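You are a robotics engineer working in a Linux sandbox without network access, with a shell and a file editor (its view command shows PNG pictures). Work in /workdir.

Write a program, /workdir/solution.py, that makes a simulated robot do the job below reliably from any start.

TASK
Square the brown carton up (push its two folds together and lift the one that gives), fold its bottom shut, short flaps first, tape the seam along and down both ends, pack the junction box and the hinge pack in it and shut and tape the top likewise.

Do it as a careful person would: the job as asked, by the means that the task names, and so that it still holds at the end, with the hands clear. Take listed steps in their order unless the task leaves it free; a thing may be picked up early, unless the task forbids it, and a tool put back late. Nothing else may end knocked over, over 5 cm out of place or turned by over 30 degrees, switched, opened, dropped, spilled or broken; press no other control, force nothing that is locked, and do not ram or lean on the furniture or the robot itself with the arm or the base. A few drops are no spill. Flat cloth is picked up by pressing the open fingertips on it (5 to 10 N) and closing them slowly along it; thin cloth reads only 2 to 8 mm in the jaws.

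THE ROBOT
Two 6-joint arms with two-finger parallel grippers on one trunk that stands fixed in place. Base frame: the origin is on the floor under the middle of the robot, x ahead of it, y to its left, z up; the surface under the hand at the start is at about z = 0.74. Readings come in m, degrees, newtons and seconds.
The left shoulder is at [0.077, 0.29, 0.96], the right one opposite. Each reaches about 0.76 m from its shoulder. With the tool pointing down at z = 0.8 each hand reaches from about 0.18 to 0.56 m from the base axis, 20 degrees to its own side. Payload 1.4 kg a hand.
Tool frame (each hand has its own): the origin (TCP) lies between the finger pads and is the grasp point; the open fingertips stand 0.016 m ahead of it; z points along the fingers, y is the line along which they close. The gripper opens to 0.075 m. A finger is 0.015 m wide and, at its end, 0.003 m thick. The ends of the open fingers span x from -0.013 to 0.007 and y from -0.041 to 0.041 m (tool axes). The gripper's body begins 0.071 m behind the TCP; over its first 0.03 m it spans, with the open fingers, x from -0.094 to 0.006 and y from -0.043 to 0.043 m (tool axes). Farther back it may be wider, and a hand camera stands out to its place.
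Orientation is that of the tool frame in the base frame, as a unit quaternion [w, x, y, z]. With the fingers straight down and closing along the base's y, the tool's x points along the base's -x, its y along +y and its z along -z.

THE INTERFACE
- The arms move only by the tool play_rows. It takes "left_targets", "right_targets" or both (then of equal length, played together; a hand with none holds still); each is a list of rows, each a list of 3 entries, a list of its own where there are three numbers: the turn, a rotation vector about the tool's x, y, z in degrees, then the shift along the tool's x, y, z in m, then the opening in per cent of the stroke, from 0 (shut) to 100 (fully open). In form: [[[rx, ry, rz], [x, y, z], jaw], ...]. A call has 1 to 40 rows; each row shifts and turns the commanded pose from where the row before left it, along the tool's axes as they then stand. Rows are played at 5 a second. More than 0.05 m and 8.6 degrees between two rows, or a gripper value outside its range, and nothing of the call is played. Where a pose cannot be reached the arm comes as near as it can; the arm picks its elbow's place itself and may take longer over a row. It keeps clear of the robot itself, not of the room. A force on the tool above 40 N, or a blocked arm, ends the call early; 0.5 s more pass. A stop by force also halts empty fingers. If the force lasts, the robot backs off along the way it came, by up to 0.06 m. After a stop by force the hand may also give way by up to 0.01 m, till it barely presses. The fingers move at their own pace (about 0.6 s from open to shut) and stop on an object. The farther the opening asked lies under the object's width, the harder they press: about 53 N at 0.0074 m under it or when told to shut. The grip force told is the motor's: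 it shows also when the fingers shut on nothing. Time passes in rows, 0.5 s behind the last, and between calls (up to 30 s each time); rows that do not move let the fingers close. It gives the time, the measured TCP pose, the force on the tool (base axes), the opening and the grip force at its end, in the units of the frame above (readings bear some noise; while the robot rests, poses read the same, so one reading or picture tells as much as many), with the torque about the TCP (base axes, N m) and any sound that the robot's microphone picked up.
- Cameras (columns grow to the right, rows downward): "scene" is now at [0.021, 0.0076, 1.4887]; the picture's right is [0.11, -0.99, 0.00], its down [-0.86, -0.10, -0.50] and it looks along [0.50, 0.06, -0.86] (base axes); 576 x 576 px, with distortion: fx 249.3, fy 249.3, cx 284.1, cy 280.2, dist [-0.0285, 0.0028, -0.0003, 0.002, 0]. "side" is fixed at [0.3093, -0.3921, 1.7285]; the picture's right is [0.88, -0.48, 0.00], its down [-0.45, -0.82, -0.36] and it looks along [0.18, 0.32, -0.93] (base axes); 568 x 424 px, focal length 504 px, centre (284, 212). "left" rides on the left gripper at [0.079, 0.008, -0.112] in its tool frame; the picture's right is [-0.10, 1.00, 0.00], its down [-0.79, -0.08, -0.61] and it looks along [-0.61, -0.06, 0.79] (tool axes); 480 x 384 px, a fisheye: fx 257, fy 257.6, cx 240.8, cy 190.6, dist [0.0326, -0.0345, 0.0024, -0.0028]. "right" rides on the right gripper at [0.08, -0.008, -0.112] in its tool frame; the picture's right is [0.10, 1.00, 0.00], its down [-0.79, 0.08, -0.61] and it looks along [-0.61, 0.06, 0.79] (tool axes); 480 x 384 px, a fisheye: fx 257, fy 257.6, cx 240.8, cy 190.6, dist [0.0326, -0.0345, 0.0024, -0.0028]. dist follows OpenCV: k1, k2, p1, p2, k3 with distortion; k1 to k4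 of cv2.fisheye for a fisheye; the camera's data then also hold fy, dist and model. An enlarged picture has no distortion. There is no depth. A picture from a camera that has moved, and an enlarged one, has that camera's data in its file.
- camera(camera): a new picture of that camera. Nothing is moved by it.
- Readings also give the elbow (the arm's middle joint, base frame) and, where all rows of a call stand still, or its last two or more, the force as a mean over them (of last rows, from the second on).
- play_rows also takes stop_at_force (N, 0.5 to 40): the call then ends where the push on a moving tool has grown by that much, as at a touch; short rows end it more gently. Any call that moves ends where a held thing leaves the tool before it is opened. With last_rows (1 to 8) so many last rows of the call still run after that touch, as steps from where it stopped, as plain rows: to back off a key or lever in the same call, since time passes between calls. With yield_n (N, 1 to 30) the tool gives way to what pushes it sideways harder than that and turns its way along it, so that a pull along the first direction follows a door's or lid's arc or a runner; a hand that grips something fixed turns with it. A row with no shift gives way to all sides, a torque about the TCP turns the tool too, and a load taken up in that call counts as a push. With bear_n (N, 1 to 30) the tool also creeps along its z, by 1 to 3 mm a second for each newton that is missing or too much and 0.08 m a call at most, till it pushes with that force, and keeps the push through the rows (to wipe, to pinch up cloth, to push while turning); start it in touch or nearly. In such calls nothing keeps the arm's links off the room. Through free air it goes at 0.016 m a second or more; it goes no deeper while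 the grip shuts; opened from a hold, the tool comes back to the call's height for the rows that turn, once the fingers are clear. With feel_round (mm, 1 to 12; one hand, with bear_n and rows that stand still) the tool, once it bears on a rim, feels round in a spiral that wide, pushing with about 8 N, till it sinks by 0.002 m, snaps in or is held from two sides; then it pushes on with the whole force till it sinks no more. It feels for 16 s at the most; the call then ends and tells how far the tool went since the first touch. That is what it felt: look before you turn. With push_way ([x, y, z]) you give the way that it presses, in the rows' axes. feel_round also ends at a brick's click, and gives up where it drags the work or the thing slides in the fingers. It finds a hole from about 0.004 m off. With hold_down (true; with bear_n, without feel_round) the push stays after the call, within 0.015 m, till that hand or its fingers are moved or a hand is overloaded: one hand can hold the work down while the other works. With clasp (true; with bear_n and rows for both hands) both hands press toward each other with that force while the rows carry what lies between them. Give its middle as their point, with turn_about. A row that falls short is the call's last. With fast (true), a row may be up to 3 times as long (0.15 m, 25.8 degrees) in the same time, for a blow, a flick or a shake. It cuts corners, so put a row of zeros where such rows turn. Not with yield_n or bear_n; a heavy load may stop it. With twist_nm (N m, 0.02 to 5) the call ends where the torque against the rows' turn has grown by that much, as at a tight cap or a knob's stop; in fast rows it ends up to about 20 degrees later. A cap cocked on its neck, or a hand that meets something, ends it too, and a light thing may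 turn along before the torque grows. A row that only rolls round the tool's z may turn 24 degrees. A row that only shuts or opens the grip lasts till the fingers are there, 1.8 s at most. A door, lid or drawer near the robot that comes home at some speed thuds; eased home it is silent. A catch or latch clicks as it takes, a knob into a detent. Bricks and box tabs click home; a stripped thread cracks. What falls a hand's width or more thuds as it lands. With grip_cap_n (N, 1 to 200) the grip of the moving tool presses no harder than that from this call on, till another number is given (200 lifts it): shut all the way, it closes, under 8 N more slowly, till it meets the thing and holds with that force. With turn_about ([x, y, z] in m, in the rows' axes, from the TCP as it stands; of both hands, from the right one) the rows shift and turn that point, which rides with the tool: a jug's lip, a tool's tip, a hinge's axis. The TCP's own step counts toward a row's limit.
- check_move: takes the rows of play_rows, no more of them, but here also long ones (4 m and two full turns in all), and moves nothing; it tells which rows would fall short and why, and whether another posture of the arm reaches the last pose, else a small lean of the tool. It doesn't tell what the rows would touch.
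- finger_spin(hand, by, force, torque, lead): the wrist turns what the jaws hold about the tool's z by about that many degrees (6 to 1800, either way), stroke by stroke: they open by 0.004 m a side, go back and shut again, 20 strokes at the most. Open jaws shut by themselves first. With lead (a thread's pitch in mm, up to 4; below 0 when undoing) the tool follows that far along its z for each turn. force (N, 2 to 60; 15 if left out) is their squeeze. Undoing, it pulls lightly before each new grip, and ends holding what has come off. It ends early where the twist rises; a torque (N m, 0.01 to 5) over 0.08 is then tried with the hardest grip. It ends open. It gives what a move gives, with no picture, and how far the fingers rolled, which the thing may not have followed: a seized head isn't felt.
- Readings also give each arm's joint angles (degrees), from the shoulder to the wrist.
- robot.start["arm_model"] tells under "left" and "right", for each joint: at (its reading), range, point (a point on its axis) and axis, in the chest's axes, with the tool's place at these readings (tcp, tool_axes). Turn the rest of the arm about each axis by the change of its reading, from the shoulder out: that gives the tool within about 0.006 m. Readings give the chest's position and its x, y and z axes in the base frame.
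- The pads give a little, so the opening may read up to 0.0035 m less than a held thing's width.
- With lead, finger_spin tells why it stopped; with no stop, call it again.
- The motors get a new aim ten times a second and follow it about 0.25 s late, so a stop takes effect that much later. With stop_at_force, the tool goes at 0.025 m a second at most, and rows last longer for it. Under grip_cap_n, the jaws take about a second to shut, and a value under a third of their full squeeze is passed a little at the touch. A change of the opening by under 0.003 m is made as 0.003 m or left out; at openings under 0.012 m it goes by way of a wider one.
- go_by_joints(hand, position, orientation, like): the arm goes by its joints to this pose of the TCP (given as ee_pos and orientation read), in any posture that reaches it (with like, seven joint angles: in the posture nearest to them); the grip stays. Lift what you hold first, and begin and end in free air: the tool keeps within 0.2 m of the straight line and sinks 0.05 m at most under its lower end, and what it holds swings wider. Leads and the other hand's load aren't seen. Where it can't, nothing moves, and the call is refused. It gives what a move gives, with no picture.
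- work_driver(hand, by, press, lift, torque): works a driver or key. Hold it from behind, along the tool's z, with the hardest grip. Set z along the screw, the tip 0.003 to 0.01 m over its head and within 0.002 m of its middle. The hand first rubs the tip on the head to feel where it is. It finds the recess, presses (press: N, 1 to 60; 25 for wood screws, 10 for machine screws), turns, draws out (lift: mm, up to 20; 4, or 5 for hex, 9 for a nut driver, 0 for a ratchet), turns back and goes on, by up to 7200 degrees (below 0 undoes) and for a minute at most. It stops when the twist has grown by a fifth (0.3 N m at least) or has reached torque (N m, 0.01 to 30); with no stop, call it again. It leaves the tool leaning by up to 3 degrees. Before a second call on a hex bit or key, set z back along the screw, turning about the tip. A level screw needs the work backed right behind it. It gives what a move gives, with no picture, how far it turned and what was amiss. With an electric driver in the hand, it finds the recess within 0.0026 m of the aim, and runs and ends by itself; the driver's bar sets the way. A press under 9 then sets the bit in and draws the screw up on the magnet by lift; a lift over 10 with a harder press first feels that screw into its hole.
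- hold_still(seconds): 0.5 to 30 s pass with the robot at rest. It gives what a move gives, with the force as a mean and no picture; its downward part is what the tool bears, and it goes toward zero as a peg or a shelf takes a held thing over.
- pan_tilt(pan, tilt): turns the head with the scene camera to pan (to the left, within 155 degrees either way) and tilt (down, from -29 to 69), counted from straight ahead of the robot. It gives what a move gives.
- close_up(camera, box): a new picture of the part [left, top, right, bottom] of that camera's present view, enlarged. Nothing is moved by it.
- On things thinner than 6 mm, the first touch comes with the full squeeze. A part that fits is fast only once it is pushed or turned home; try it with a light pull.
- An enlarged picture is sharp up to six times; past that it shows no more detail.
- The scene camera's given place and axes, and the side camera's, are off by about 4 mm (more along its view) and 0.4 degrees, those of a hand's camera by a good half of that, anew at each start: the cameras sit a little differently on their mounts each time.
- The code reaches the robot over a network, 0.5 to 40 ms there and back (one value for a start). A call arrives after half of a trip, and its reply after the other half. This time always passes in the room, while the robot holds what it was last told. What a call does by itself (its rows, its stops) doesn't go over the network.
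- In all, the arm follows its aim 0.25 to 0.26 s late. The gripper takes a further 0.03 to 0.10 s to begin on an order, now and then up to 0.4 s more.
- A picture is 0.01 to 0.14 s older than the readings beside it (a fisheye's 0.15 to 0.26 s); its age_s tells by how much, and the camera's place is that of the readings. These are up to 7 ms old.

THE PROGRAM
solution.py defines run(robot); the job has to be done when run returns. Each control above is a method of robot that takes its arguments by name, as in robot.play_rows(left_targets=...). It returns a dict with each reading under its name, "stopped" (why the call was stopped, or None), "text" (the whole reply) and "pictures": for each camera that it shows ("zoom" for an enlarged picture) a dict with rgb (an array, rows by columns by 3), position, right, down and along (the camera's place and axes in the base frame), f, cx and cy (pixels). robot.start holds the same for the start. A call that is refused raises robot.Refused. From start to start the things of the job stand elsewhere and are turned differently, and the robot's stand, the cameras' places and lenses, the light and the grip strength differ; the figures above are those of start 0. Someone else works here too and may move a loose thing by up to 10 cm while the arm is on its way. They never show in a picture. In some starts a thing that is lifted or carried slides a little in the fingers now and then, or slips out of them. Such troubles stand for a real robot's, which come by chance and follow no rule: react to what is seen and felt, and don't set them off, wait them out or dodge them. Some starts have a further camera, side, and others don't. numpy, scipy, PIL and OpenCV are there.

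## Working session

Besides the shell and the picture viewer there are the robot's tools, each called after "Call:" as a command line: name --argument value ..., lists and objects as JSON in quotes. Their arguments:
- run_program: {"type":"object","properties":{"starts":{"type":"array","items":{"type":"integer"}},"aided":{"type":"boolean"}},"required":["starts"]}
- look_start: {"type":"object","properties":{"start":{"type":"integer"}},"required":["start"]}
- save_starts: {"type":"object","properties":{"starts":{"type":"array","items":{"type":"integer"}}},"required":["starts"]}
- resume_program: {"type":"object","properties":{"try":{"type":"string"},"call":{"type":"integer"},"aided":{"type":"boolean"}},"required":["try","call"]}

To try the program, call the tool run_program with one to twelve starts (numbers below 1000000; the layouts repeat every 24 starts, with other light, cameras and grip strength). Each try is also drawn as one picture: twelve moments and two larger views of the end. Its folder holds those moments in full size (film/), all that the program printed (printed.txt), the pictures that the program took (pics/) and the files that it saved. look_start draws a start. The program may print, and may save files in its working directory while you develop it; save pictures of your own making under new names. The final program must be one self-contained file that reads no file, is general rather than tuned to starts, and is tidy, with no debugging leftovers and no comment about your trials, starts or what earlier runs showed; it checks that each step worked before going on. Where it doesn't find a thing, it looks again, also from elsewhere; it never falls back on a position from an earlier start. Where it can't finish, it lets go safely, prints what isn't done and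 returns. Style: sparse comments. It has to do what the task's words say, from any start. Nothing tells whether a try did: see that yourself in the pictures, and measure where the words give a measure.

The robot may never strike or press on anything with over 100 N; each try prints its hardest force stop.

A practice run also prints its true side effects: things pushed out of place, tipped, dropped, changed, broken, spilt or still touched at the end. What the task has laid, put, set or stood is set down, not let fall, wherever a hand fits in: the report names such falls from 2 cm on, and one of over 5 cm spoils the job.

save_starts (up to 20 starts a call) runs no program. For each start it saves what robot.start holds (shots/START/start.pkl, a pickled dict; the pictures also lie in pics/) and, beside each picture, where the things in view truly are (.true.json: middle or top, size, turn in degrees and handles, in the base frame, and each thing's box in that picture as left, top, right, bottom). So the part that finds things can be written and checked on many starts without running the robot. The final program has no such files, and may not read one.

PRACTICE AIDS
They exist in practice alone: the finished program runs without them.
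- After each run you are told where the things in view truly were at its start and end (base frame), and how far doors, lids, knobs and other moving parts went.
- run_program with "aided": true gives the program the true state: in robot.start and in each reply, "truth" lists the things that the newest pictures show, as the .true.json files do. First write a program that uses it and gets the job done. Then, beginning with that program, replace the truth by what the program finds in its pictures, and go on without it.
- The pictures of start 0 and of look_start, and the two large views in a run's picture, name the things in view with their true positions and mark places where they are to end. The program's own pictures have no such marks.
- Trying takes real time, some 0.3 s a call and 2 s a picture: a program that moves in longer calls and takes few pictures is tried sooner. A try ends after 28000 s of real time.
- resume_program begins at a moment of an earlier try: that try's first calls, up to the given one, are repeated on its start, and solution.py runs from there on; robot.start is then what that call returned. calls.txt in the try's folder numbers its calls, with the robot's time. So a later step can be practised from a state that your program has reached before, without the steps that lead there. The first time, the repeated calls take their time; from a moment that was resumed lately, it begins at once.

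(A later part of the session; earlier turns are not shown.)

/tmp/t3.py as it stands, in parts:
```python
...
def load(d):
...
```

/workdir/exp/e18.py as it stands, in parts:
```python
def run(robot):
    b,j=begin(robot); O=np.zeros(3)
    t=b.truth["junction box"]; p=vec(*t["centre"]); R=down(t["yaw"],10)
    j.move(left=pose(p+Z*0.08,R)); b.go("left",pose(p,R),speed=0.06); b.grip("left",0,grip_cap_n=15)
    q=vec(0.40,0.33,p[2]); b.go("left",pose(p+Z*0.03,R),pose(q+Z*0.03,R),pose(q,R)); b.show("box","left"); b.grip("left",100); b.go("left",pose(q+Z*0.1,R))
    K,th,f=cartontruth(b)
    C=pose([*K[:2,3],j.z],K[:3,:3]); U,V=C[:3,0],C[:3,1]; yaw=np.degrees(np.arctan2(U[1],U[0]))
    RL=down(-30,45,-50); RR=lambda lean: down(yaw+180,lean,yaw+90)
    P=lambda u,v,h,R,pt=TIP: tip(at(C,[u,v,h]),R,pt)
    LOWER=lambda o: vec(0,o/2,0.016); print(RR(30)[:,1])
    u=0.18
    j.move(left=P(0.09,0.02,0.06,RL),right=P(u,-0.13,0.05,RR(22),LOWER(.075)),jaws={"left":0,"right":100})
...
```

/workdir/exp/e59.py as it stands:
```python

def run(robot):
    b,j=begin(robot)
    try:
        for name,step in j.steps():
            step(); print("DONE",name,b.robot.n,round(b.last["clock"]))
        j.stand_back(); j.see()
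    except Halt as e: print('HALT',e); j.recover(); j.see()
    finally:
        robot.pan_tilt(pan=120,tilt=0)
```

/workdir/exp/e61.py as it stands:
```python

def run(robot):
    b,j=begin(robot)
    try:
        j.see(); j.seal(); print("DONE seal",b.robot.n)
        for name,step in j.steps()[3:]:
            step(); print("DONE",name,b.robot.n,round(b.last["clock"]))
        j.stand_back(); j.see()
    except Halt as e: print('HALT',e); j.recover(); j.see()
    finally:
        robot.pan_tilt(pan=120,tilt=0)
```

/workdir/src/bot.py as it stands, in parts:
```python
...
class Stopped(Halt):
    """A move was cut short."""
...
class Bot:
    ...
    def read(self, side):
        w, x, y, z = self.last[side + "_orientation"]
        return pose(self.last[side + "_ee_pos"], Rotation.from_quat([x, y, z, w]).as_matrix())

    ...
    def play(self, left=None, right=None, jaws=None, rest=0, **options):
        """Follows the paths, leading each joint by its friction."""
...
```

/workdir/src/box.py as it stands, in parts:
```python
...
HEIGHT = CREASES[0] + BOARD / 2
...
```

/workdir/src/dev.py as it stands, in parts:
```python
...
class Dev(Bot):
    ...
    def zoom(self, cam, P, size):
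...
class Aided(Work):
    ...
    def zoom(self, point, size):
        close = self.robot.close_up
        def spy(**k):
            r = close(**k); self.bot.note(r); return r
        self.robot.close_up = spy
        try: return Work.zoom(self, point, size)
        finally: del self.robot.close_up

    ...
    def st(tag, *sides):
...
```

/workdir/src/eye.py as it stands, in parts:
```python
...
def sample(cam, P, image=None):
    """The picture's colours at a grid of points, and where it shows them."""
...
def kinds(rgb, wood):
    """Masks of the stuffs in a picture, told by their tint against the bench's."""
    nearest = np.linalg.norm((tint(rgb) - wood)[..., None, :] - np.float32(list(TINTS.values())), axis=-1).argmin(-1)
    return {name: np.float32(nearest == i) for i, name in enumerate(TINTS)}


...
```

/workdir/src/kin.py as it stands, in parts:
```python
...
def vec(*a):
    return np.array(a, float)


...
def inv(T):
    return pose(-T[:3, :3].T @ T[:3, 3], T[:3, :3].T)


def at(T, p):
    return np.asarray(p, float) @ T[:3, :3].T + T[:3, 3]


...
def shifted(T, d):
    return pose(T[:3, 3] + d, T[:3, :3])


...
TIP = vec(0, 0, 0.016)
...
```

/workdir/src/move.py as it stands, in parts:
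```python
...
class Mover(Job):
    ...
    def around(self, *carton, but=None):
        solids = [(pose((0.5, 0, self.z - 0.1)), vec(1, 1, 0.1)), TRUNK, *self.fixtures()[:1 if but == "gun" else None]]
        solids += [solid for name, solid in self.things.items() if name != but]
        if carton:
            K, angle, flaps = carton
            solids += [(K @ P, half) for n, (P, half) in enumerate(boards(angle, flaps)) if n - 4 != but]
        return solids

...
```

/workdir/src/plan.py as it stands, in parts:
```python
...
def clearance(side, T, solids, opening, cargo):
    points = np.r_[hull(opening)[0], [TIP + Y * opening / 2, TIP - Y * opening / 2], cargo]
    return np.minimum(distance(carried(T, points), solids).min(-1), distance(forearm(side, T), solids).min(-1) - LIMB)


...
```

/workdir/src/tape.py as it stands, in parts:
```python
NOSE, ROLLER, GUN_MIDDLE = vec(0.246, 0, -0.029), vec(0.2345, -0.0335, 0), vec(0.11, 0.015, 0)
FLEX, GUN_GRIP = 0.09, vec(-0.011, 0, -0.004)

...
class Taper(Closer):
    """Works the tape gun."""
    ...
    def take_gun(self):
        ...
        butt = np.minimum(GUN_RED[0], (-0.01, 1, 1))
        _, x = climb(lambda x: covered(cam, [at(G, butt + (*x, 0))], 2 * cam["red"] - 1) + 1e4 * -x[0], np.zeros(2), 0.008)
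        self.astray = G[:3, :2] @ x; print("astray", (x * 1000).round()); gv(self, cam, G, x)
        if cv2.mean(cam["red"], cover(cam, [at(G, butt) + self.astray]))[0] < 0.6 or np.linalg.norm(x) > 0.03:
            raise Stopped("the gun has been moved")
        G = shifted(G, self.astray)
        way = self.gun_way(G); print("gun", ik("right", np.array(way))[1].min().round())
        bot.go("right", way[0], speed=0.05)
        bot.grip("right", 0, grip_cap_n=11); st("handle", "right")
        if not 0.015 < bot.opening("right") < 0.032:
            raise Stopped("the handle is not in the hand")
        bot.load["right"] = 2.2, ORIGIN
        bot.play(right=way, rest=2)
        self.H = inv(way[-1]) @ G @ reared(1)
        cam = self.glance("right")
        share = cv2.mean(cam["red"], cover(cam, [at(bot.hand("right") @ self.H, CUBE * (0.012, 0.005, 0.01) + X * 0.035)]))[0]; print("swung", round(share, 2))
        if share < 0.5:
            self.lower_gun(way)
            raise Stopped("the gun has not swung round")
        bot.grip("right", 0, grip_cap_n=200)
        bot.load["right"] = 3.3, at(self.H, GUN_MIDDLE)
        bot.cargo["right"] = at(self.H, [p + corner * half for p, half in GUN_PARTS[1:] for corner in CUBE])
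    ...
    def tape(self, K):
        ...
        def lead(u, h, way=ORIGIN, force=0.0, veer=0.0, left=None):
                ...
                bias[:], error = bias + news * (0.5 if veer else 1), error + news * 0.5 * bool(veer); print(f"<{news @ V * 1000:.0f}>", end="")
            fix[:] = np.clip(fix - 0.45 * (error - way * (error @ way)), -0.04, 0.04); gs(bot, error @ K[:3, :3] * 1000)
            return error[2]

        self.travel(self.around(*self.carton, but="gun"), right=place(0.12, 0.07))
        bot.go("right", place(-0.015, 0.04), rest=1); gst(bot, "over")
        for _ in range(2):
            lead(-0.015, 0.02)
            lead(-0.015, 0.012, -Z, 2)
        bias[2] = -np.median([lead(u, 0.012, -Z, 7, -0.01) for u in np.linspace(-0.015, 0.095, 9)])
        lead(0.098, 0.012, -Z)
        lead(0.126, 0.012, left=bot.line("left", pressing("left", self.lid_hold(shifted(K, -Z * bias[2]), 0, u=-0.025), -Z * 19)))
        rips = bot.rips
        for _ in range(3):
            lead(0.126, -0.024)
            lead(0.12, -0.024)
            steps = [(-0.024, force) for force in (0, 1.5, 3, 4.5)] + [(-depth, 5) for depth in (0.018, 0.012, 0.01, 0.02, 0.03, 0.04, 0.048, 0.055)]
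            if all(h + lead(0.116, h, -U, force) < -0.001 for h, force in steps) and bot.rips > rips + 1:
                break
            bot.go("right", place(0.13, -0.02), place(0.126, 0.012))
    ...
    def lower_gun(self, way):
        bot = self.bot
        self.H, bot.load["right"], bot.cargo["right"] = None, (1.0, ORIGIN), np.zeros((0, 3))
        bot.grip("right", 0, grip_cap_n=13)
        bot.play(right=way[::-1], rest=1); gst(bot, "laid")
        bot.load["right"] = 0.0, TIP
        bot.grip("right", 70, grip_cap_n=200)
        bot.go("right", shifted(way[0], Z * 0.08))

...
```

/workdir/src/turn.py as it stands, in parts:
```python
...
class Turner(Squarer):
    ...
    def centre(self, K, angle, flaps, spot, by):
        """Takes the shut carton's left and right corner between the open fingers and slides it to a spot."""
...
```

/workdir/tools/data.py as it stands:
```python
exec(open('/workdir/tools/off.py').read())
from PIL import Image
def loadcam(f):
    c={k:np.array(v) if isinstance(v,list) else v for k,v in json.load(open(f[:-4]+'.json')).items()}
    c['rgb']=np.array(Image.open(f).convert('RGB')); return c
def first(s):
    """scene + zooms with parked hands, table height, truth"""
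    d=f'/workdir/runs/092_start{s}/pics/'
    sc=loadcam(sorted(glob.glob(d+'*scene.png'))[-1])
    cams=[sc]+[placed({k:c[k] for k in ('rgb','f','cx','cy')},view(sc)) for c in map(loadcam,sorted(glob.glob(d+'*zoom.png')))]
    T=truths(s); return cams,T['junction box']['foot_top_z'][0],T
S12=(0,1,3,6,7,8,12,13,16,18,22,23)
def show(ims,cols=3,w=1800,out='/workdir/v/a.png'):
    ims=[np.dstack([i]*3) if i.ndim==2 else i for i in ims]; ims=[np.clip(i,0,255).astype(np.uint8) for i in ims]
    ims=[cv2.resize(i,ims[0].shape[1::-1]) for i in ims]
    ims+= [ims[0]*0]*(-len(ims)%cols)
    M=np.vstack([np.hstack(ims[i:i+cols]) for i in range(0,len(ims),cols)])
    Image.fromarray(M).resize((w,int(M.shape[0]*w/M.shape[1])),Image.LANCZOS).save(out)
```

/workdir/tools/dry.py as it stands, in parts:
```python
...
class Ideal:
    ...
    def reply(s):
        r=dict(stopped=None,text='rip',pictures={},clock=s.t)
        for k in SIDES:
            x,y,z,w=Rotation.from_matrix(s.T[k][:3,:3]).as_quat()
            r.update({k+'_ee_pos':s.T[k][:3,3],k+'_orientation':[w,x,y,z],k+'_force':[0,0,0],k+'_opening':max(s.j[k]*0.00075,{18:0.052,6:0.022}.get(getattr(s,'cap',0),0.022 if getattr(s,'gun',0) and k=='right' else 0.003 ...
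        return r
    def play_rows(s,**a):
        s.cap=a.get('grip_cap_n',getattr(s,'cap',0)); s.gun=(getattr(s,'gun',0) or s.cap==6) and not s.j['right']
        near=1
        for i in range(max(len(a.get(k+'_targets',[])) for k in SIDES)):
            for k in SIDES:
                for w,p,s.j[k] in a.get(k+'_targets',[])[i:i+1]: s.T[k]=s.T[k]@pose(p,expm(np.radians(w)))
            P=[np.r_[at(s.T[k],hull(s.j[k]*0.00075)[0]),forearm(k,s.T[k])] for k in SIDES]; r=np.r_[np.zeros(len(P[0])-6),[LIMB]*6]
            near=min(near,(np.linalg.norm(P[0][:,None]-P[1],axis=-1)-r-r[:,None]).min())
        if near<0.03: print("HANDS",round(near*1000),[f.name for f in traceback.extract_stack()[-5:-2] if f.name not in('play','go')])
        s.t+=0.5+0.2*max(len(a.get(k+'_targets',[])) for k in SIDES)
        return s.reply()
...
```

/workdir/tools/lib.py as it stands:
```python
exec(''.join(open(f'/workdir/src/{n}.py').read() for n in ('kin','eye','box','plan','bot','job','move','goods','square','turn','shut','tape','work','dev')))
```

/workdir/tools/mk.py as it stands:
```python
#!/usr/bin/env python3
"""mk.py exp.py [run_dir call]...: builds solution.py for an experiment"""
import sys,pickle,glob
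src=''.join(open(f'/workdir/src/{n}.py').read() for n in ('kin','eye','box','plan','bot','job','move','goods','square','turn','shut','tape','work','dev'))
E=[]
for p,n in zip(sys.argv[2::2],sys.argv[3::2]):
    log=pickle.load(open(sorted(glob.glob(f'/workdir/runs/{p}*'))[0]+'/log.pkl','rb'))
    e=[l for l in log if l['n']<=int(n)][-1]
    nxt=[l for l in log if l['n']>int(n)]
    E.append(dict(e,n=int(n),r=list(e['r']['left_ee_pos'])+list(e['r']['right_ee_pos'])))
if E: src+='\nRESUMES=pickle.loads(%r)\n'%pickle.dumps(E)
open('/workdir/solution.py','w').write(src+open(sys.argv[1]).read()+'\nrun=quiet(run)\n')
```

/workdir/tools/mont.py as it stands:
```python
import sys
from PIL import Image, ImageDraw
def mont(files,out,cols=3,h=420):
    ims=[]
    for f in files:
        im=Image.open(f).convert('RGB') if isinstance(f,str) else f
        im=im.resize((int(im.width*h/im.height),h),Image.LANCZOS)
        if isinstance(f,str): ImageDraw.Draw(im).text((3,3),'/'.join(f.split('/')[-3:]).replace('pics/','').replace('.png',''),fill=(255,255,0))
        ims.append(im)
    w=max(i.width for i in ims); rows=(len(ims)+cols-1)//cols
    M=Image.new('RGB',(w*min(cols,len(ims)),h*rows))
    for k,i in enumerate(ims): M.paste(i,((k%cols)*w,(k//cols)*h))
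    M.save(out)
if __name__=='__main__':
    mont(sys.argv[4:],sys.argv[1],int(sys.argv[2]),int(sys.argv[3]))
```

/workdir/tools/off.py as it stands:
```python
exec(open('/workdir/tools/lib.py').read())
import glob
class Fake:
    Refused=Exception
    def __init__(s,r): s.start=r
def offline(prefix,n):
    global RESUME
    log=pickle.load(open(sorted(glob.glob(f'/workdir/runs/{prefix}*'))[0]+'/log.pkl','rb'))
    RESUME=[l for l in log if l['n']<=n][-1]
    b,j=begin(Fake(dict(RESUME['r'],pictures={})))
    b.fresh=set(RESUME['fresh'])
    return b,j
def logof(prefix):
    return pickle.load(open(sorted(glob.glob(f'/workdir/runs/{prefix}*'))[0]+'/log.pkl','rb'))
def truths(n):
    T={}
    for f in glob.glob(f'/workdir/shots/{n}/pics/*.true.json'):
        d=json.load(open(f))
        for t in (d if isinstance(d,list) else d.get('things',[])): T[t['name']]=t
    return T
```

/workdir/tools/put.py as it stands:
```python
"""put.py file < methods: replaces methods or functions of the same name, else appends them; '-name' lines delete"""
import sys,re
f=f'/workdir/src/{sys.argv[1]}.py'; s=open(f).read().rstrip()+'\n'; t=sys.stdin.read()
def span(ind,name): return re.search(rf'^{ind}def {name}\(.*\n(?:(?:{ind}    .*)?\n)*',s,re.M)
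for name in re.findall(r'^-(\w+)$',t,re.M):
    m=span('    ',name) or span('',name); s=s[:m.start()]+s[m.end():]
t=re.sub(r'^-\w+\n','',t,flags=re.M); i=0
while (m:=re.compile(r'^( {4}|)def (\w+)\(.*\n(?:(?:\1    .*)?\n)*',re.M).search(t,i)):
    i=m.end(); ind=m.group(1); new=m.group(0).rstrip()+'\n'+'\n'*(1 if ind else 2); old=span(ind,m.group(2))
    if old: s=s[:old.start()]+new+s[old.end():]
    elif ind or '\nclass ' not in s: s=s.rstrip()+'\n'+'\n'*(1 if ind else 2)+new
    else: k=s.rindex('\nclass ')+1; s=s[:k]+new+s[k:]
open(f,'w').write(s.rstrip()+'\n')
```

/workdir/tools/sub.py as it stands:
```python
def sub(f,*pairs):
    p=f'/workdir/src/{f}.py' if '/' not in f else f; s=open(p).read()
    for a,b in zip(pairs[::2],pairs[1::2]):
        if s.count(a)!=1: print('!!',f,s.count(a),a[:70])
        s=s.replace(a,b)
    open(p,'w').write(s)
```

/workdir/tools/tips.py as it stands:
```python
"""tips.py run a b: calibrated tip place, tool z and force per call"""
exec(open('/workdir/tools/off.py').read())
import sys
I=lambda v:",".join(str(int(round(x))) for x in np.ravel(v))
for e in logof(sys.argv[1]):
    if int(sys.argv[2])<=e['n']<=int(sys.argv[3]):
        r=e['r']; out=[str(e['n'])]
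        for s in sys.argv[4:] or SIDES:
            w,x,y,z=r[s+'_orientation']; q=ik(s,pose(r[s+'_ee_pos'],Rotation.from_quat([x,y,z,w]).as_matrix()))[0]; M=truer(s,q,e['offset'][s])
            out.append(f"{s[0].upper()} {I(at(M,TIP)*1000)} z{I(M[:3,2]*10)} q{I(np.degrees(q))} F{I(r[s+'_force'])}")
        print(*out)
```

Call:
resume_program --try "106_start3" --call 184 --aided true

```text
start 3: the program ran to its end; ended at 568 s after 156 calls; force stops 0; side effects: carton back bottom is still touched; carton front bottom is still touched; picture: runs/111_start3/film.png
truly, at the start (base frame, m): brown carton middle [0.521, -0.123, 0.734], turned -80.0 degrees; junction box middle [0.492, 0.115, 0.754], turned 33.0 degrees; brown carton inside top [0.482, -0.13, 0.806], turned -80.0 degrees; hinge pack middle [0.594, 0.157, 0.75], turned -89.0 degrees; brown carton back bottom flap middle [0.466, -0.275, 0.743], turned to 0.0 degrees (shut 90.0, open 0.0); red tape gun middle [0.563, -0.5, 0.762], turned -12.0 degrees; brown carton back wall middle [0.546, -0.261, 0.743], turned to 178.0 degrees (shut 90.0, open 0.0)
truly, at the end (base frame, m): brown carton middle [0.433, -0.03, 0.849], turned -106.0 degrees; junction box middle [0.519, 0.283, 0.754], turned -3.0 degrees; brown carton inside top [0.502, -0.049, 0.889], turned -106.0 degrees; brown carton left bottom flap middle [0.52, 0.014, 0.891], turned to 90.0 degrees (shut 90.0, open 0.0); brown carton left wall middle [0.53, 0.049, 0.849], turned to 90.0 degrees (shut 90.0, open 0.0); brown carton front bottom flap middle [0.467, -0.04, 0.895], turned to 90.3 degrees (shut 90.0, open 0.0); brown carton back bottom flap middle [0.537, -0.059, 0.895], turned to 90.3 degrees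 (shut 90.0, open 0.0); brown carton back wall middle [0.571, -0.069, 0.849], turned to 90.0 degrees (shut 90.0, open 0.0); brown carton left top flap middle [0.53, 0.048, 0.772], turned to 1.2 degrees (shut 90.0, open 0.0); red tape gun middle [0.652, -0.565, 0.762], turned -9.0 degrees; brown carton right bottom flap middle [0.484, -0.113, 0.891], turned to 90.1 degrees (shut 90.0, open 0.0); brown carton front top flap middle [0.434, -0.03, 0.768], turned to 1.4 degrees (shut 90.0, open 0.0); brown carton back top flap middle [0.571, -0.069, 0.768], turned to 0.0 degrees (shut 90.0, open 0.0); brown carton right wall middle [0.475, -0.147, 0.849], turned to 90.0 degrees (shut 90.0, open 0.0); leaflet middle [0.827, -0.089, 0.865], turned -104.0 degrees
truly, parts that move: brown carton back bottom flap turns from 90 (shut) to 0 (open) degrees: 0 at the start, 0 to 90.3 on the way, 90.3 at the end; brown carton back wall turns from 90 (shut) to 0 (open) degrees: 178 at the start, 89.9 to 178 on the way, 90 at the end; brown carton left bottom flap turns from 90 (shut) to 0 (open) degrees: 90 at the start, 90 to 90 on the way, 90 at the end; brown carton left wall turns from 90 (shut) to 0 (open) degrees: 90.1 at the start, 90 to 90.1 on the way, 90 at the end; brown carton front bottom flap turns from 90 (shut) to 0 (open) degrees: 90.3 at the start, 90.3 to 90.3 on the way, 90.3 at the end; brown carton left top flap turns from 90 (shut) to 0 (open) degrees: 1.2 at the start, 1.2 to 1.2 on the way, 1.2 at the end; brown carton right bottom flap turns from 90 (shut) to 0 (open) degrees: 90.1 at the start, 90.1 to 90.1 on the way, 90.1 at the end; brown carton front top flap turns from 90 (shut) to 0 (open) degrees: 1.6 at the start, 1.4 to 1.6 on the way, 1.4 at the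 end
```

```bash
cd /workdir && d=$(ls -d runs/111*); cat $d/out.txt;  python3 tools/mont.py v/a.png 4 260 $(ls $d/pics/*right.png)
```

```text
cap (13, 6, 13) -0.012
in [-14.   5.  -7.] 0 0.0218 15.1 |  [-15.   3.  -8.] 9 0.0218 15.1 |  [-17.   1. -10.] 31 0.0218 5.1 |  [ -9.  12. -12.] 53 0.0218 14.9 | laid [-14.   7.   8.] 1 0.0218 16.2 | 
cap (13, 6, 13) -0.008
in [-12.   5.  -7.] 0 0.0218 13.2 |  [-11.   3.  -8.] 9 0.0218 13.2 |  [-13.   3.   1.] 28 0.0218 5.3 |  [-10.   6.  -1.] 29 0.0218 14.8 | laid [-11.   7.  13.] 0 0.0218 16.5 | 
cap (13, 5, 13) -0.012
in [-15.   6.  -6.] 0 0.0218 15.7 |  [-15.   3.  -7.] 9 0.0218 15.9 |  [-16.   5.  -8.] 31 0.0218 5.8 |  [ -8.  11. -10.] 53 0.0218 15.1 | laid [-14.   6.   8.] 1 0.0218 16.0 | 
cap (13, 7, 13) -0.012
in [-15.   5.  -6.] 0 0.0218 14.6 |  [-14.   4.  -6.] 8 0.0218 14.0 |  [-16.   6.  -6.] 31 0.0218 5.7 |  [-10.  11.  -8.] 52 0.0218 15.0 | laid [-17.   7.   9.] 1 0.0218 16.9 | 
cap (6, 6, 6) -0.012
in [-16.   5.  -6.] 0 0.0222 5.2 |  [-17.   3.  -4.] 9 0.0222 5.4 |  [-17.   7.  -5.] 31 0.0222 5.4 |  [-18.  11.  -7.] 55 0.0222 5.2 | laid [-24.   8.  10.] 1 0.0218 16.2 | 
cap (6, 6, 6) -0.008
in [-11.   6.  -6.] 0 0.0218 5.3 |  [-12.   3.  -4.] 9 0.0222 5.4 |  [-12.   6.   8.] 28 0.0222 5.4 |  [-16.   6.   5.] 50 0.0226 7.0 | laid [-15.   7.  22.] 0 0.0218 16.6 | 
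cap (18, 6, 18) -0.016
in [-19.   7.  -6.] 0 0.0218 14.4 |  [-19.   3.  -6.] 9 0.0218 15.8 |  [-20.   8.  -9.] 32 0.0218 5.4 |  [-12.  14.  -8.] 53 0.0218 20.4 | laid [-17.   8.   7.] 1 0.0218 15.9 | 
cap (7, 7, 7) -0.012
in [-14.   7.  -5.] 0 0.0218 10.3 |  [-15.   4.  -5.] 9 0.0218 10.8 |  [-12.   8.  -2.] 3 0.0218 10.4 |  [-11.   8.  -1.] 12 0.0218 10.1 | laid [-14.   7.  -3.] 1 0.0218 16.0 | 
```

View /workdir/v/a.png

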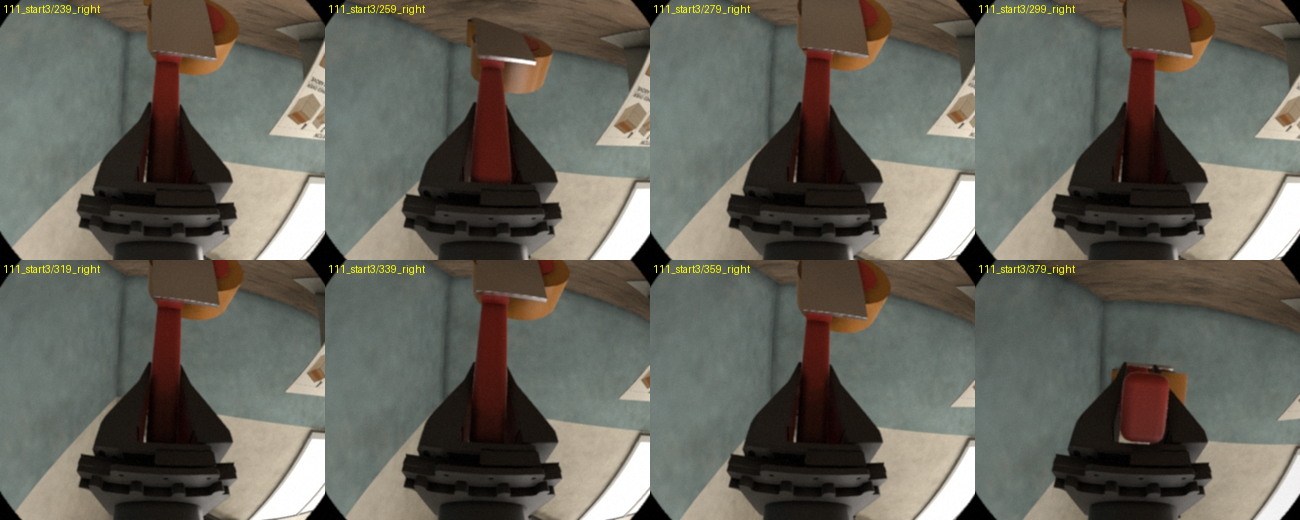

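```bash
cd /workdir && python3 - <<'E'
exec(open('tools/sub.py').read())
sub('tape','vec(-0.011, 0, -0.004)','vec(-0.018, 0, -0.005)','grip_cap_n=11)','grip_cap_n=15)',
'''        bot.play(right=way, rest=2)
''','''        for part, cap in ((way[:3], 15), (way[3:11], 5.5), (way[11:], 13)):
            bot.play(right=part, grip_cap_n=cap)
''','grip_cap_n=13)\n        bot.play(right=way[::-1]','grip_cap_n=20)\n        bot.play(right=way[::-1]',
'''            lead(-0.015, 0.012, -Z, 2)
''','''            lead(-0.015, 0.012, -Z, 2)
        if abs(bias @ V) > 0.04:
            raise Stopped("the roller is not over the seam")
''')
E
sed -i "s/{18:0.052,6:0.022}/{18:0.052,15:0.022}/; s/s.cap==6/s.cap==15/" tools/dry.py
python3 tools/mk.py exp/e61.py 106_start0 172 106_start1 186 106_start3 178 106_start18 172
```

```text
(no output)
```

Call:
resume_program --try "106_start3" --call 178 --aided true

```text
start 3: the program ran to its end; ended at 1054 s after 448 calls; force stops 0; side effects: none; picture: runs/112_start3/film.png
truly, at the start (base frame, m): brown carton middle [0.521, -0.123, 0.734], turned -80.0 degrees; junction box middle [0.492, 0.115, 0.754], turned 33.0 degrees; brown carton inside top [0.482, -0.13, 0.806], turned -80.0 degrees; hinge pack middle [0.594, 0.157, 0.75], turned -89.0 degrees; brown carton back bottom flap middle [0.466, -0.275, 0.743], turned to 0.0 degrees (shut 90.0, open 0.0); red tape gun middle [0.563, -0.5, 0.762], turned -12.0 degrees; brown carton back wall middle [0.546, -0.261, 0.743], turned to 178.0 degrees (shut 90.0, open 0.0)
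truly, at the end (base frame, m): brown carton middle [0.401, -0.028, 0.78], turned 72.0 degrees; junction box middle [0.457, -0.065, 0.76], turned 72.0 degrees; hinge pack middle [0.507, -0.079, 0.756], turned 72.0 degrees
truly, parts that move: brown carton back bottom flap turns from 90 (shut) to 0 (open) degrees: 0 at the start, 0 to 90.4 on the way, 90 at the end; brown carton back wall turns from 90 (shut) to 0 (open) degrees: 178 at the start, 89.9 to 178 on the way, 90 at the end; brown carton left bottom flap turns from 90 (shut) to 0 (open) degrees: 90 at the start, 89.6 to 90 on the way, 89.7 at the end; brown carton left wall turns from 90 (shut) to 0 (open) degrees: 90.1 at the start, 90 to 90.1 on the way, 90 at the end; brown carton right bottom flap turns from 90 (shut) to 0 (open) degrees: 90.1 at the start, 89.7 to 90.2 on the way, 89.7 at the end; brown carton front bottom flap turns from 90 (shut) to 0 (open) degrees: 90.3 at the start, 90 to 90.3 on the way, 90 at the end; brown carton right wall turns from 90 (shut) to 0 (open) degrees: 90.1 at the start, 90 to 90.1 on the way, 90 at the end; brown carton left top flap turns from 90 (shut) to 0 (open) degrees: 1.2 at the start, -14.1 to 101.9 on the way, 90 at the end
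```

```bash
cd /workdir && grep -v "see\| on \|astride\| over L\|off$" runs/112*/out.txt | cut -c1-820 | head -30; tail -3 runs/112*/out.txt
```

```text
astray [-1.  1.]
gun 44.0
186 handle K502,-49,849 ypr-106,0,-90 a90 f90,90,90,90,2,1,0,1 R435,108,73 F0,0,2 o22
swung 0.95
192 lifted K 502 -49 -106 roller 457 -21 -367 hat 78 91 51 F 1 -1 -5 
194 over K 502 -49 -106 roller -2 47 -12 hat 70 35 89 F 0 -1 -3 
(1 20 -10 | 5 -7 0)<-19>(5 11 -10 | 7 -8 -3)(-6 30 3 | -2 2 -9)*rip <11>(1 12 16 | 3 -7 2)<4>(-5 10 6 | -2 -6 0)*rip <1>(7 11 1 | -3 -6 -2)*rip <-0>(19 12 -1 | -2 -6 -5)*rip <-1>(38 11 -3 | 2 -6 -7)<-1>(50 11 -1 | 0 -6 -5)*rip <1>(64 11 4 | 0 -6 -1)*rip <1>(76 12 3 | -1 -6 0)*rip <0>(91 12 3 | 2 -8 -1)(142 -34 4 | 32 -47 4)(118 -9 -4 | 3 -17 -3)(123 2 7 | -14 -8 8)(132 -30 8 | -7 -3 7)(130 -30 3 | -5 -1 4)(127 -26 0 | -4 2 3)*rip (116 -18 5 | -13 8 9)(118 -24 5 | -13 2 7)(116 -25 4 | -13 -2 7)*rip (117 -21 3 | -14 -3 5)(117 -14 -2 | -13 -2 2)(118 -13 -2 | -13 -2 2)(117 -16 -6 | -14 5 -1)*rip (117 -26 -8 | -13 3 -3)(117 -39 -6 | -14 2 -1)*rip (117 -49 -4 | -14 0 0)(117 -56 -3 | -14 -1 1)(126 -65 -12 | -6 -1 -9)*snap tab 4
238 nose K 503 -49 -106 roller 463 -130 -347 hat 75 90 54 F 1 0 -3 
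240 laid K 503 -49 -106 roller 464 -138 -330 hat -1 11 1 F -4 2 3 
taped 1.0
247 ready L-132,-18,-49 F0,-1,1 o0 R126,-18,36 F-3,0,0 o0
248 turned -42 K495,-61,849 ypr-49,0,-90 a90 L-134,-19,-42 F3,-2,-2 o0 R115,-24,67 F-7,-1,1 o0
250 ready L-64,-18,100 F-1,0,1 o0 R49,-20,-100 F-3,1,0 o0
251 turned 48 K500,-63,849 ypr42,0,-90 a90 L-69,-18,106 F2,-2,-2 o0 R63,-25,-82 F-7,0,2 o0
253 ready L131,-13,50 F0,0,2 o0 R-129,-22,-33 F0,-2,3 o0
254 turned -105 K520,-66,849 ypr77,0,-90 a90 L135,-24,57 F-3,0,0 o0 R-127,-23,-12 F0,0,-2 o0
256 ready L127,-15,95 F5,-1,-2 o75 R-125,-1,-69 F-3,2,-2 o75
257 clamped K530,-63,849 ypr79,0,-90 a90 L85,-27,50 F-3,3,1 o75 R-83,-13,-30 F0,0,-2 o75
258 moved K481,-46,849 ypr73,0,-90 a90 L83,-23,52 F3,-1,-1 o75 R-84,-20,-29 F5,-2,0 o75
259 centred -108 [ 0.475  -0.04    0.7335] L132,-17,101 F3,0,-1 o75 R-129,-17,-94 F-7,2,-2 o75
astray [-1.  0.]
gun 45.0
272 handle R-437,107,-111 F0,0,2 o22
swung 0.94
278 lifted K 480 -45 -107 roller 457 -24 -400 hat 76 89 51 F 0 -1 -6 
280 over K 480 -45 -107 roller 0 45 -9 hat 68 36 89 F -1 0 -2 
(0 19 -6 | 5 -9 0)<-18>(6 10 -7 | 7 -9 -1)(-8 37 3 | -4 7 -9)*rip <3>(2 11 16 | 4 -9 0)*rip <13>(-6 11 11 | -4 -8 3)*rip <6>(5 12 5 | -4 -7 0)*rip <2>(21 12 2 | -2 -7 -1)*rip <1>(35 12 -1 | 0 -7 -3)*rip <-6>(51 12 -2 | 1 -7 -8)<1>(66 12 -1 | 4 -7 -4)*rip <-6>(77 11 0 | 1 -6 -6)*rip <-3>(94 11 3 | 4 -6 -6)(143 -31 13 | 33 -44 5)(117 -11 8 | 2 -20 1)(126 1 23 | -16 -9 10)(135 -31 20 | -9 -4 8)(130 -30 17 | -8 -1 6)(128 -27 13 | -5 1 3)(120 -22 19 | -12 5 8)(118 -21 20 | -15 4 10)(118 -22 14 | -15 2 5)*rip (117 -21 15 | -16 -3 5)(117 -12 11 | -15 1 1)(117 -10 9 | -15 0 1)(117 -17 8 | -15 4 0)*rip (117 -28 8 | -15 2 -1)(117 -40 7 | -15 1 -1)*rip (119 -50 7 | -16 0 -1)(117 -56 9 | -16 -1 -2)(127 -66 1 | -6 -2 -9)*snap tab 3
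324 nose K 480 -45 -107 roller 456 -126 -382 hat 79 92 53 F 0 0 -2 
326 laid K 480 -45 -107 roller 456 -138 -361 hat -1 11 1 F -4 1 4 
taped 1.0
taped 1.0
DONE shut and tape the top 623 1047
[625] see [ 0.466 -0.046] -108 err [-3 4 1] [0 0 0] a 89/90 f [90 90 90 90]/[90 90 90 90]
```

```bash
cd /workdir && cat > tools/roll.py <<'E'
exec(open('/workdir/tools/data.py').read())
import sys
ims=[]
for f in sorted(sum((glob.glob(f'runs/{r}*/roll*.pkl') for r in sys.argv[2:]),[]))[::int(sys.argv[1])]:
    d=pickle.load(open(f,'rb')); cam,K,u=d['cam'],d['K'],d['u']
    lid=at(K,[[(w,HEIGHT,v) for w in np.arange(u-0.045,u+0.045,0.0005)[:180]] for v in np.arange(-0.03,0.075,0.0005)])
    im=sample(cam,lid)[0].copy(); st=kinds(cam['rgb'],d['wood']); m=sample(cam,lid,st['card']+st['tape'])[0]
    cv2.circle(im,(int((d['true'][0]-u+0.045)/0.0005),int((d['true'][2]+0.027+0.03)/0.0005)),2,(0,255,0),-1)
    ims.append(np.vstack([im[...,::-1],np.uint8(np.dstack([m*255]*3))[::2]]))
n=len(ims)//10
cv2.imwrite('v/a.png',np.vstack([np.hstack(ims[i*10:i*10+10]) for i in range(n)]))
E
python3 tools/roll.py 2 112; python3 tools/mont.py v/b.png 2 420 $(ls runs/112*/pics/*zoom.png | tail -1) $(ls runs/112*/film/* | tail -1)
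```

```text
(no output)
```

View /workdir/v/a.png

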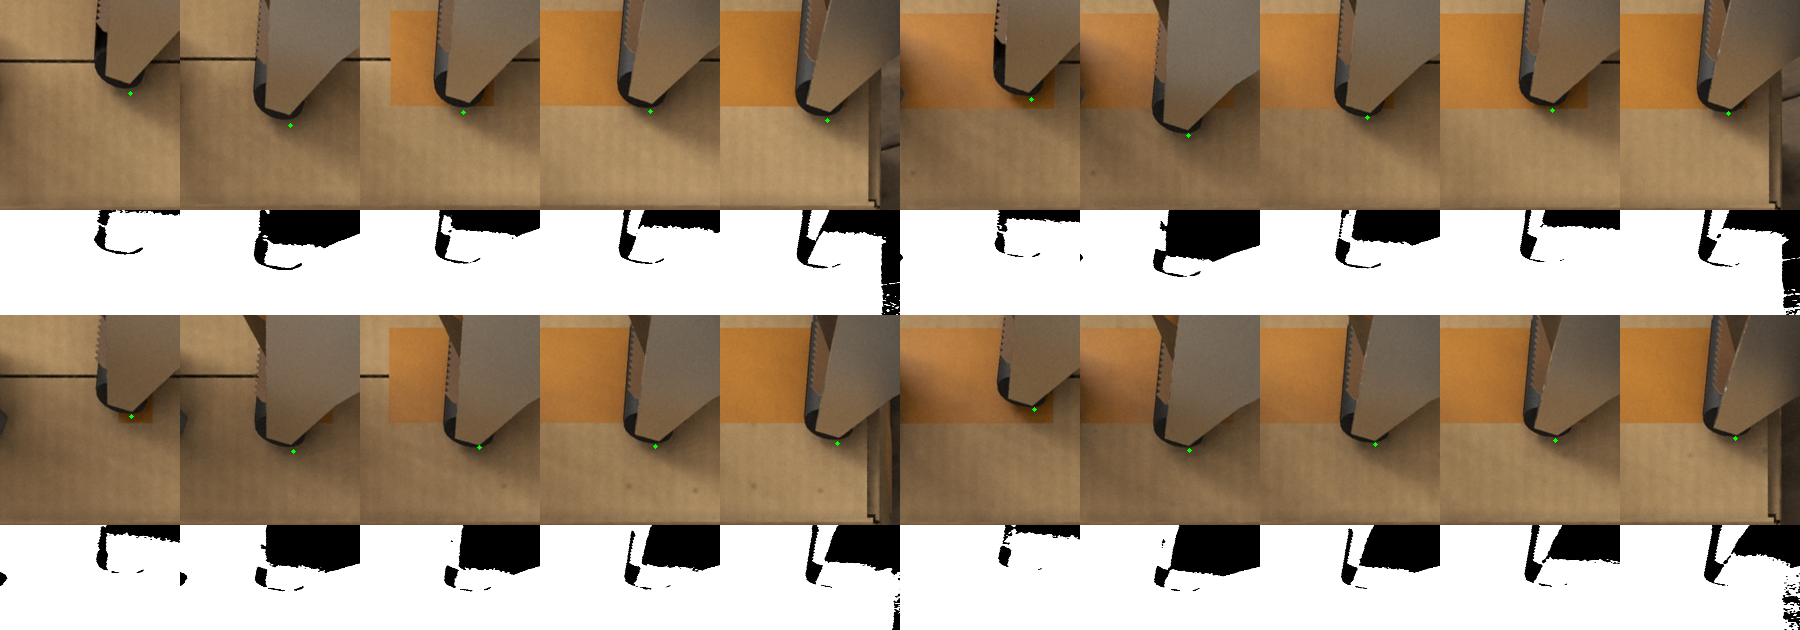

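View /workdir/v/b.png

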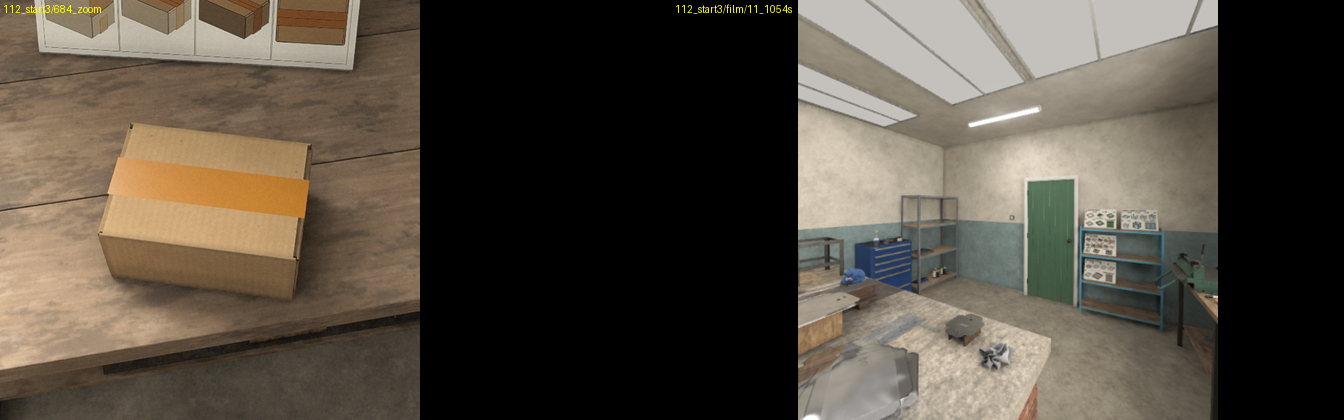

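```bash
cd /workdir && python3 tools/put.py tape <<'E'
-roller_aside
    def find_roller(self, K, u):
        """Where the roller stands on the lid, by its black round end; None if that does not show."""
        cam = self.zoom(at(K, (u, HEIGHT, 0.01)), 0.2); gd(self, cam, K, u)
        across, along = np.mgrid[-55:56, -45:46]
        lid = at(K, np.dstack([along, 0 * along, across + 12]) / 1000 + (u, HEIGHT, 0))
        radius, quarter = np.hypot(across, along), (along <= 0) & (across >= 0)
        outside, inside = (quarter & (abs(radius - r) < 1.6) for r in (14.5, 10.5))
        match = cv2.filter2D(np.log(sample(cam, lid)[0][..., 0] + 10.0), -1, outside / outside.sum() - inside / inside.sum(), borderType=cv2.BORDER_REPLICATE)
        ray = lid.reshape(-1, 3)[match.argmax()] - cam["position"]; self.match = match.max()
        return cam["position"] + ray * (1 + 0.012 / ray[2]) - K[:3, 2] * 0.025 if match.max() > 0.45 else None
E
cat > tools/roll.py <<'E'
exec(open('/workdir/tools/data.py').read())
import sys
gd=lambda *a:0
for r in sys.argv[1:]:
    E=[]
    for f in sorted(glob.glob(f'runs/{r}*/roll*.pkl')):
        d=pickle.load(open(f,'rb')); cam,K,u=d['cam'],d['K'],d['u']
        j=Taper.__new__(Taper); j.zoom=lambda *a:cam
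        p=j.find_roller(K,u); E.append([*((at(inv(K),p)-Y*HEIGHT-d['true'])*1000 if p is not None else [np.nan]*3),j.match])
    E=np.array(E); print(r,len(E),np.nanmean(E,0).round(1),np.nanmin(E,0).round(1),np.nanmax(E,0).round(1))
E
python3 tools/mk.py exp/e59.py; python3 tools/roll.py 112;  sed -n '/DONE seal/,$p' runs/112*/out.txt | grep "!\|DONE\|taped\|tab\|see" | sed 's/.*\(tab .*\)/\1/' | cut -c1-150
```

```text
112 40 [-3.3  0.4 -3.8  1.1] [-5.2 -0.6 -5.5  0.8] [-0.4  2.  -1.8  1.3]
DONE seal 332
[337] see [0.48 0.01] -146 err [-4 5 1] [0 0 0] a 90/90 f [90 90 90 90]/[90 90 90 90]
[340] see [0.485 0.009] -174 err [-4 4 1] [0 0 0] a 91/90 f [90 90 90 90]/[90 90 90 90]
[351] see [ 0.496 -0.107] -173 err [-2 4 1] [0 0 0] a 90/90 f [90 90 90 90]/[90 90 90 90]
[362] see [ 0.48 -0.024] -54 err [-5 5 1] [0 0 0] a 91/90 f [1 1 0 1]/[1 1 1 1]
DONE turn the carton over 362 609
[364] see [ 0.481 -0.025] -54 err [-4 4 1] [0 0 0] a 91/90 f [1 1 1 1]/[1 1 1 1]
[378] see [ 0.48 -0.025] -54 err [-4 5 1] [0 0 0] a 91/90 f [1 1 1 1]/[1 1 1 1]
DONE pack the goods 390 665
[391] see [ 0.48 -0.025] -54 err [-4 5 1] [0 0 0] a 91/90 f [1 1 1 1]/[1 1 1 0]
<carton 0.90> [394] see [ 0.446 -0.019] -92 err [-5 4 1] [0 0 0] a 90/90 f [1 1 1 0]/[1 1 1 0]
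<carton 0.88> [397] see [ 0.437 -0.023] -102 err [-5 4 1] [0 0 1] a 90/90 f [1 1 1 0]/[1 1 1 0]
<carton 0.90> [409] see [ 0.426 -0.063] -100 err [-4 4 1] [0 0 0] a 90/90 f [ 1 55 1 55]/[ 1 -1 1 2]
!r-7 410 ready K373,-63,814 ypr-113,0,128 a90 f90,90,90,90,1,-1,-13,-10 L-109,36,49 F1,0,4 o75 R87,-108,-109 F5,-1,-2 o75
!! again carton 0.8412735
<carton 0.80> [417] see [0.439 0.207] -106 err [-5 4 1] [0 0 0] a 89/90 f [ 1 -1 1 2]/[ 1 -1 -1 -1]
<carton 0.92> [422] see [ 0.473 -0.037] -113 err [-5 4 1] [0 0 1] a 90/90 f [ 1 -1 -1 -1]/[ 1 0 -1 -1]
[437] see [ 0.474 -0.036] -113 err [-4 4 1] [0 0 1] a 90/90 f [ 1 55 -1 55]/[ 1 57 -1 55]
[447] see [ 0.474 -0.036] -113 err [-4 4 1] [0 0 1] a 90/90 f [ 1 90 -1 102]/[ 1 91 -1 92]
[455] see [ 0.482 -0.037] -113 err [-3 4 1] [0 0 0] a 90/90 f [32 91 -1 92]/[30 90 -9 98]
[465] see [ 0.485 -0.038] -111 err [-4 4 1] [0 0 0] a 90/90 f [30 90 63 98]/[29 90 63 88]
[473] see [ 0.484 -0.038] -112 err [-4 4 1] [0 0 0] a 90/90 f [90 90 90 90]/[90 90 90 90]
tab 4
[538] see [ 0.485 -0.038] -112 err [-4 4 1] [0 0 0] a 90/90 f [90 90 90 90]/[90 90 90 90]
taped 1.0
[542] see [ 0.512 -0.015] -62 err [-3 5 1] [0 0 0] a 90/90 f [90 90 90 90]/[90 90 90 90]
[545] see [ 0.51 -0.024] -46 err [-3 5 1] [0 0 0] a 90/90 f [90 90 90 90]/[90 90 90 90]
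[548] see [ 0.486 -0.053] -137 err [-3 4 1] [0 0 0] a 90/90 f [90 90 90 90]/[90 90 90 90]
[551] see [ 0.467 -0.045] -109 err [-3 4 1] [0 0 0] a 90/90 f [90 90 90 90]/[90 90 90 90]
[552] see [ 0.467 -0.045] -109 err [-3 4 1] [0 0 0] a 90/90 f [90 90 90 90]/[90 90 90 90]
[557] see [ 0.466 -0.046] -108 err [-3 4 1] [0 0 0] a 89/90 f [90 90 90 90]/[90 90 90 90]
tab 4
[622] see [ 0.466 -0.046] -108 err [-4 4 1] [0 0 0] a 90/90 f [90 90 90 90]/[90 90 90 90]
taped 1.0
DONE shut and tape the top 623 1047
[625] see [ 0.466 -0.046] -108 err [-3 4 1] [0 0 0] a 89/90 f [90 90 90 90]/[90 90 90 90]
```

```bash
cd /workdir && sed -n '/^\[391\]/,/\[417\]/p' runs/112*/out.txt | cut -c1-150; python3 tools/tips.py 112_start3 406 410
```

```text
[391] see [ 0.48 -0.025] -54 err [-4 5 1] [0 0 0] a 91/90 f [1 1 1 1]/[1 1 1 0]
392 ready L-139,18,-35 F0,0,2 o0 R123,16,42 F-3,1,2 o0
393 turned -107 K451,-24,780 ypr-93,0,90 a90 L-118,21,-100 F-3,0,2 o0 R115,19,43 F0,1,-3 o0
<carton 0.90> [394] see [ 0.446 -0.019] -92 err [-5 4 1] [0 0 0] a 90/90 f [1 1 1 0]/[1 1 1 0]
395 ready L-133,22,-32 F3,0,-2 o0 R125,21,45 F0,2,-2 o0
396 turned -107 K442,-27,780 ypr-102,0,90 a90 L-136,21,-52 F-4,0,2 o0 R118,18,52 F1,2,-3 o0
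<carton 0.88> [397] see [ 0.437 -0.023] -102 err [-5 4 1] [0 0 1] a 90/90 f [1 1 1 0]/[1 1 1 0]
fold {'left': np.int64(16), 'right': np.int64(16)}
399 touch K435,-43,780 ypr-102,0,90 a90 L-102,104,21 F-4,1,0 o38 R62,107,15 F-2,-2,-1 o38
400 fold 23 2.5 L-85,105,22 F0,1,1 o38 R43,110,15 F0,-1,1 o38
401 fold 36 1.5 f90,90,90,90,1,-1,1,8 L-81,96,20 F0,3,3 o38 R35,94,20 F0,0,1 o38
402 fold 48 1.1 K433,-54,780 ypr-101,0,90 a90 f90,90,90,90,1,-1,1,6 L-84,88,20 F1,2,3 o38 R18,87,21 F0,0,3 o38
403 fold 62 1.0 K432,-60,780 ypr-101,0,90 a90 L-86,79,19 F0,2,3 o38 R6,77,22 F1,0,2 o38
404 fold 78 1.0 K432,-63,780 ypr-101,0,90 a90 L-87,68,17 F0,3,4 o38 R2,63,23 F1,-1,1 o38
405 fold 96 1.0 K432,-66,780 ypr-101,0,90 a90 f90,90,90,90,1,-1,1,1 L-88,55,17 F0,2,5 o38 R-3,48,23 F-1,-1,1 o38
408 released L-88,116,17 F0,0,-2 o38 R-7,119,17 F1,-1,-3 o38
<carton 0.90> [409] see [ 0.426 -0.063] -100 err [-4 4 1] [0 0 0] a 90/90 f [ 1 55 1 55]/[ 1 -1 1 2]
!r-7 410 ready K373,-63,814 ypr-113,0,128 a90 f90,90,90,90,1,-1,-13,-10 L-109,36,49 F1,0,4 o75 R87,-108,-109 F5,-1,-2 o75
411 clamped K395,-97,803 ypr-117,0,113 a90 f90,90,90,90,1,-1,-5,-12 L-113,34,29 F-5,13,10 o75 R36,-50,-86 F7,-7,-4 o75
412 moved K399,-97,796 ypr-127,0,104 a90 L-123,37,24 F-6,-1,5 o75 R-28,-12,-87 F-5,-1,2 o75
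413 centred -108 [ 0.475  -0.04    0.7335] K386,-39,811 ypr-128,0,123 a90 f90,90,90,90,1,-1,-2,-13 L-131,27,51 F3,-4,-2 o75 R43,-119,-162 F-6,2,1 o75
!! again carton 0.8412735
<carton 0.80> [417] see [0.439 0.207] -106 err [-5 4 1] [0 0 0] a 89/90 f [ 1 -1 1 2]/[ 1 -1 -1 -1]
407 L 427,25,842 z2,-6,-8 q-25,32,9,22,28,-28 F0,0,-2 R 413,-59,847 z4,5,-8 q25,13,37,-6,-13,49 F0,0,-2
408 L 429,22,896 z2,-6,-8 q-25,28,3,32,28,-28 F0,0,-2 R 415,-57,899 z4,5,-8 q26,7,31,6,-13,49 F1,-1,-3
410 L 361,61,812 z3,-8,-6 q-26,14,56,-29,34,23 F1,0,4 R 479,-204,796 z-2,7,-6 q-2,59,-26,70,-45,-117 F5,-1,-2
```

```bash
cd /workdir && cat tools/off.py; python3 - <<'E'
exec(open('/workdir/tools/off.py').read())
b,j=offline('112_start3',408)
K,a,f=j.carton; 
d=pickle.load(open('runs/112_start3/see409.pkl','rb')); T,th,g=d['truth']; K=shifted(T,vec(-0.004,0.004,0.001)); j.carton=K,90,g
class Done(Exception): pass
def play(left=None,right=None,**k):
    S=j.around(K,90,g)
    for s,p in (('left',left),('right',right)):
        print(s,(clearance(s,np.array([b.cmd[s]]+p),S,0.075,b.cargo[s])*1000).round())
        print([tuple((at(inv(K)@T,TIP)*1000).round().astype(int).tolist()) for T in p[::2]])
    raise Done
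b.play=play
try: j.centre(K,90,g,j.site,-7)
except Done: pass
E
```

```text
exec(open('/workdir/tools/lib.py').read())
import glob
class Fake:
    Refused=Exception
    def __init__(s,r): s.start=r
def offline(prefix,n):
    global RESUME
    log=pickle.load(open(sorted(glob.glob(f'/workdir/runs/{prefix}*'))[0]+'/log.pkl','rb'))
    RESUME=[l for l in log if l['n']<=n][-1]
    b,j=begin(Fake(dict(RESUME['r'],pictures={})))
    b.fresh=set(RESUME['fresh'])
    return b,j
def logof(prefix):
    return pickle.load(open(sorted(glob.glob(f'/workdir/runs/{prefix}*'))[0]+'/log.pkl','rb'))
def truths(n):
    T={}
    for f in glob.glob(f'/workdir/shots/{n}/pics/*.true.json'):
        d=json.load(open(f))
        for t in (d if isinstance(d,list) else d.get('things',[])): T[t['name']]=t
    return T
left [ 9. 12. 16.  9. -0. -0. -1. 14. 28. 42.]
[(-84, 103, 17), (-92, 74, 28), (-102, 49, 43), (-112, 31, 62), (-124, 19, 85)]
right [ 30.  36.  38.  38.  53.  83. 101. 120. 145. 154. 164. 164. 160. 155. 149. 142. 135. 128. 120. 112. 103.  96.  89.  85.  68.  53.  52.  42.]
[(9, 139, 21), (56, 169, 17), (126, 190, 2), (195, 213, 0), (261, 236, 11), (255, 226, -7), (247, 211, -26), (237, 193, -46), (225, 170, -64), (211, 143, -79), (196, 113, -91), (179, 82, -98), (162, 50, -102), (127, 19, -82)]
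```

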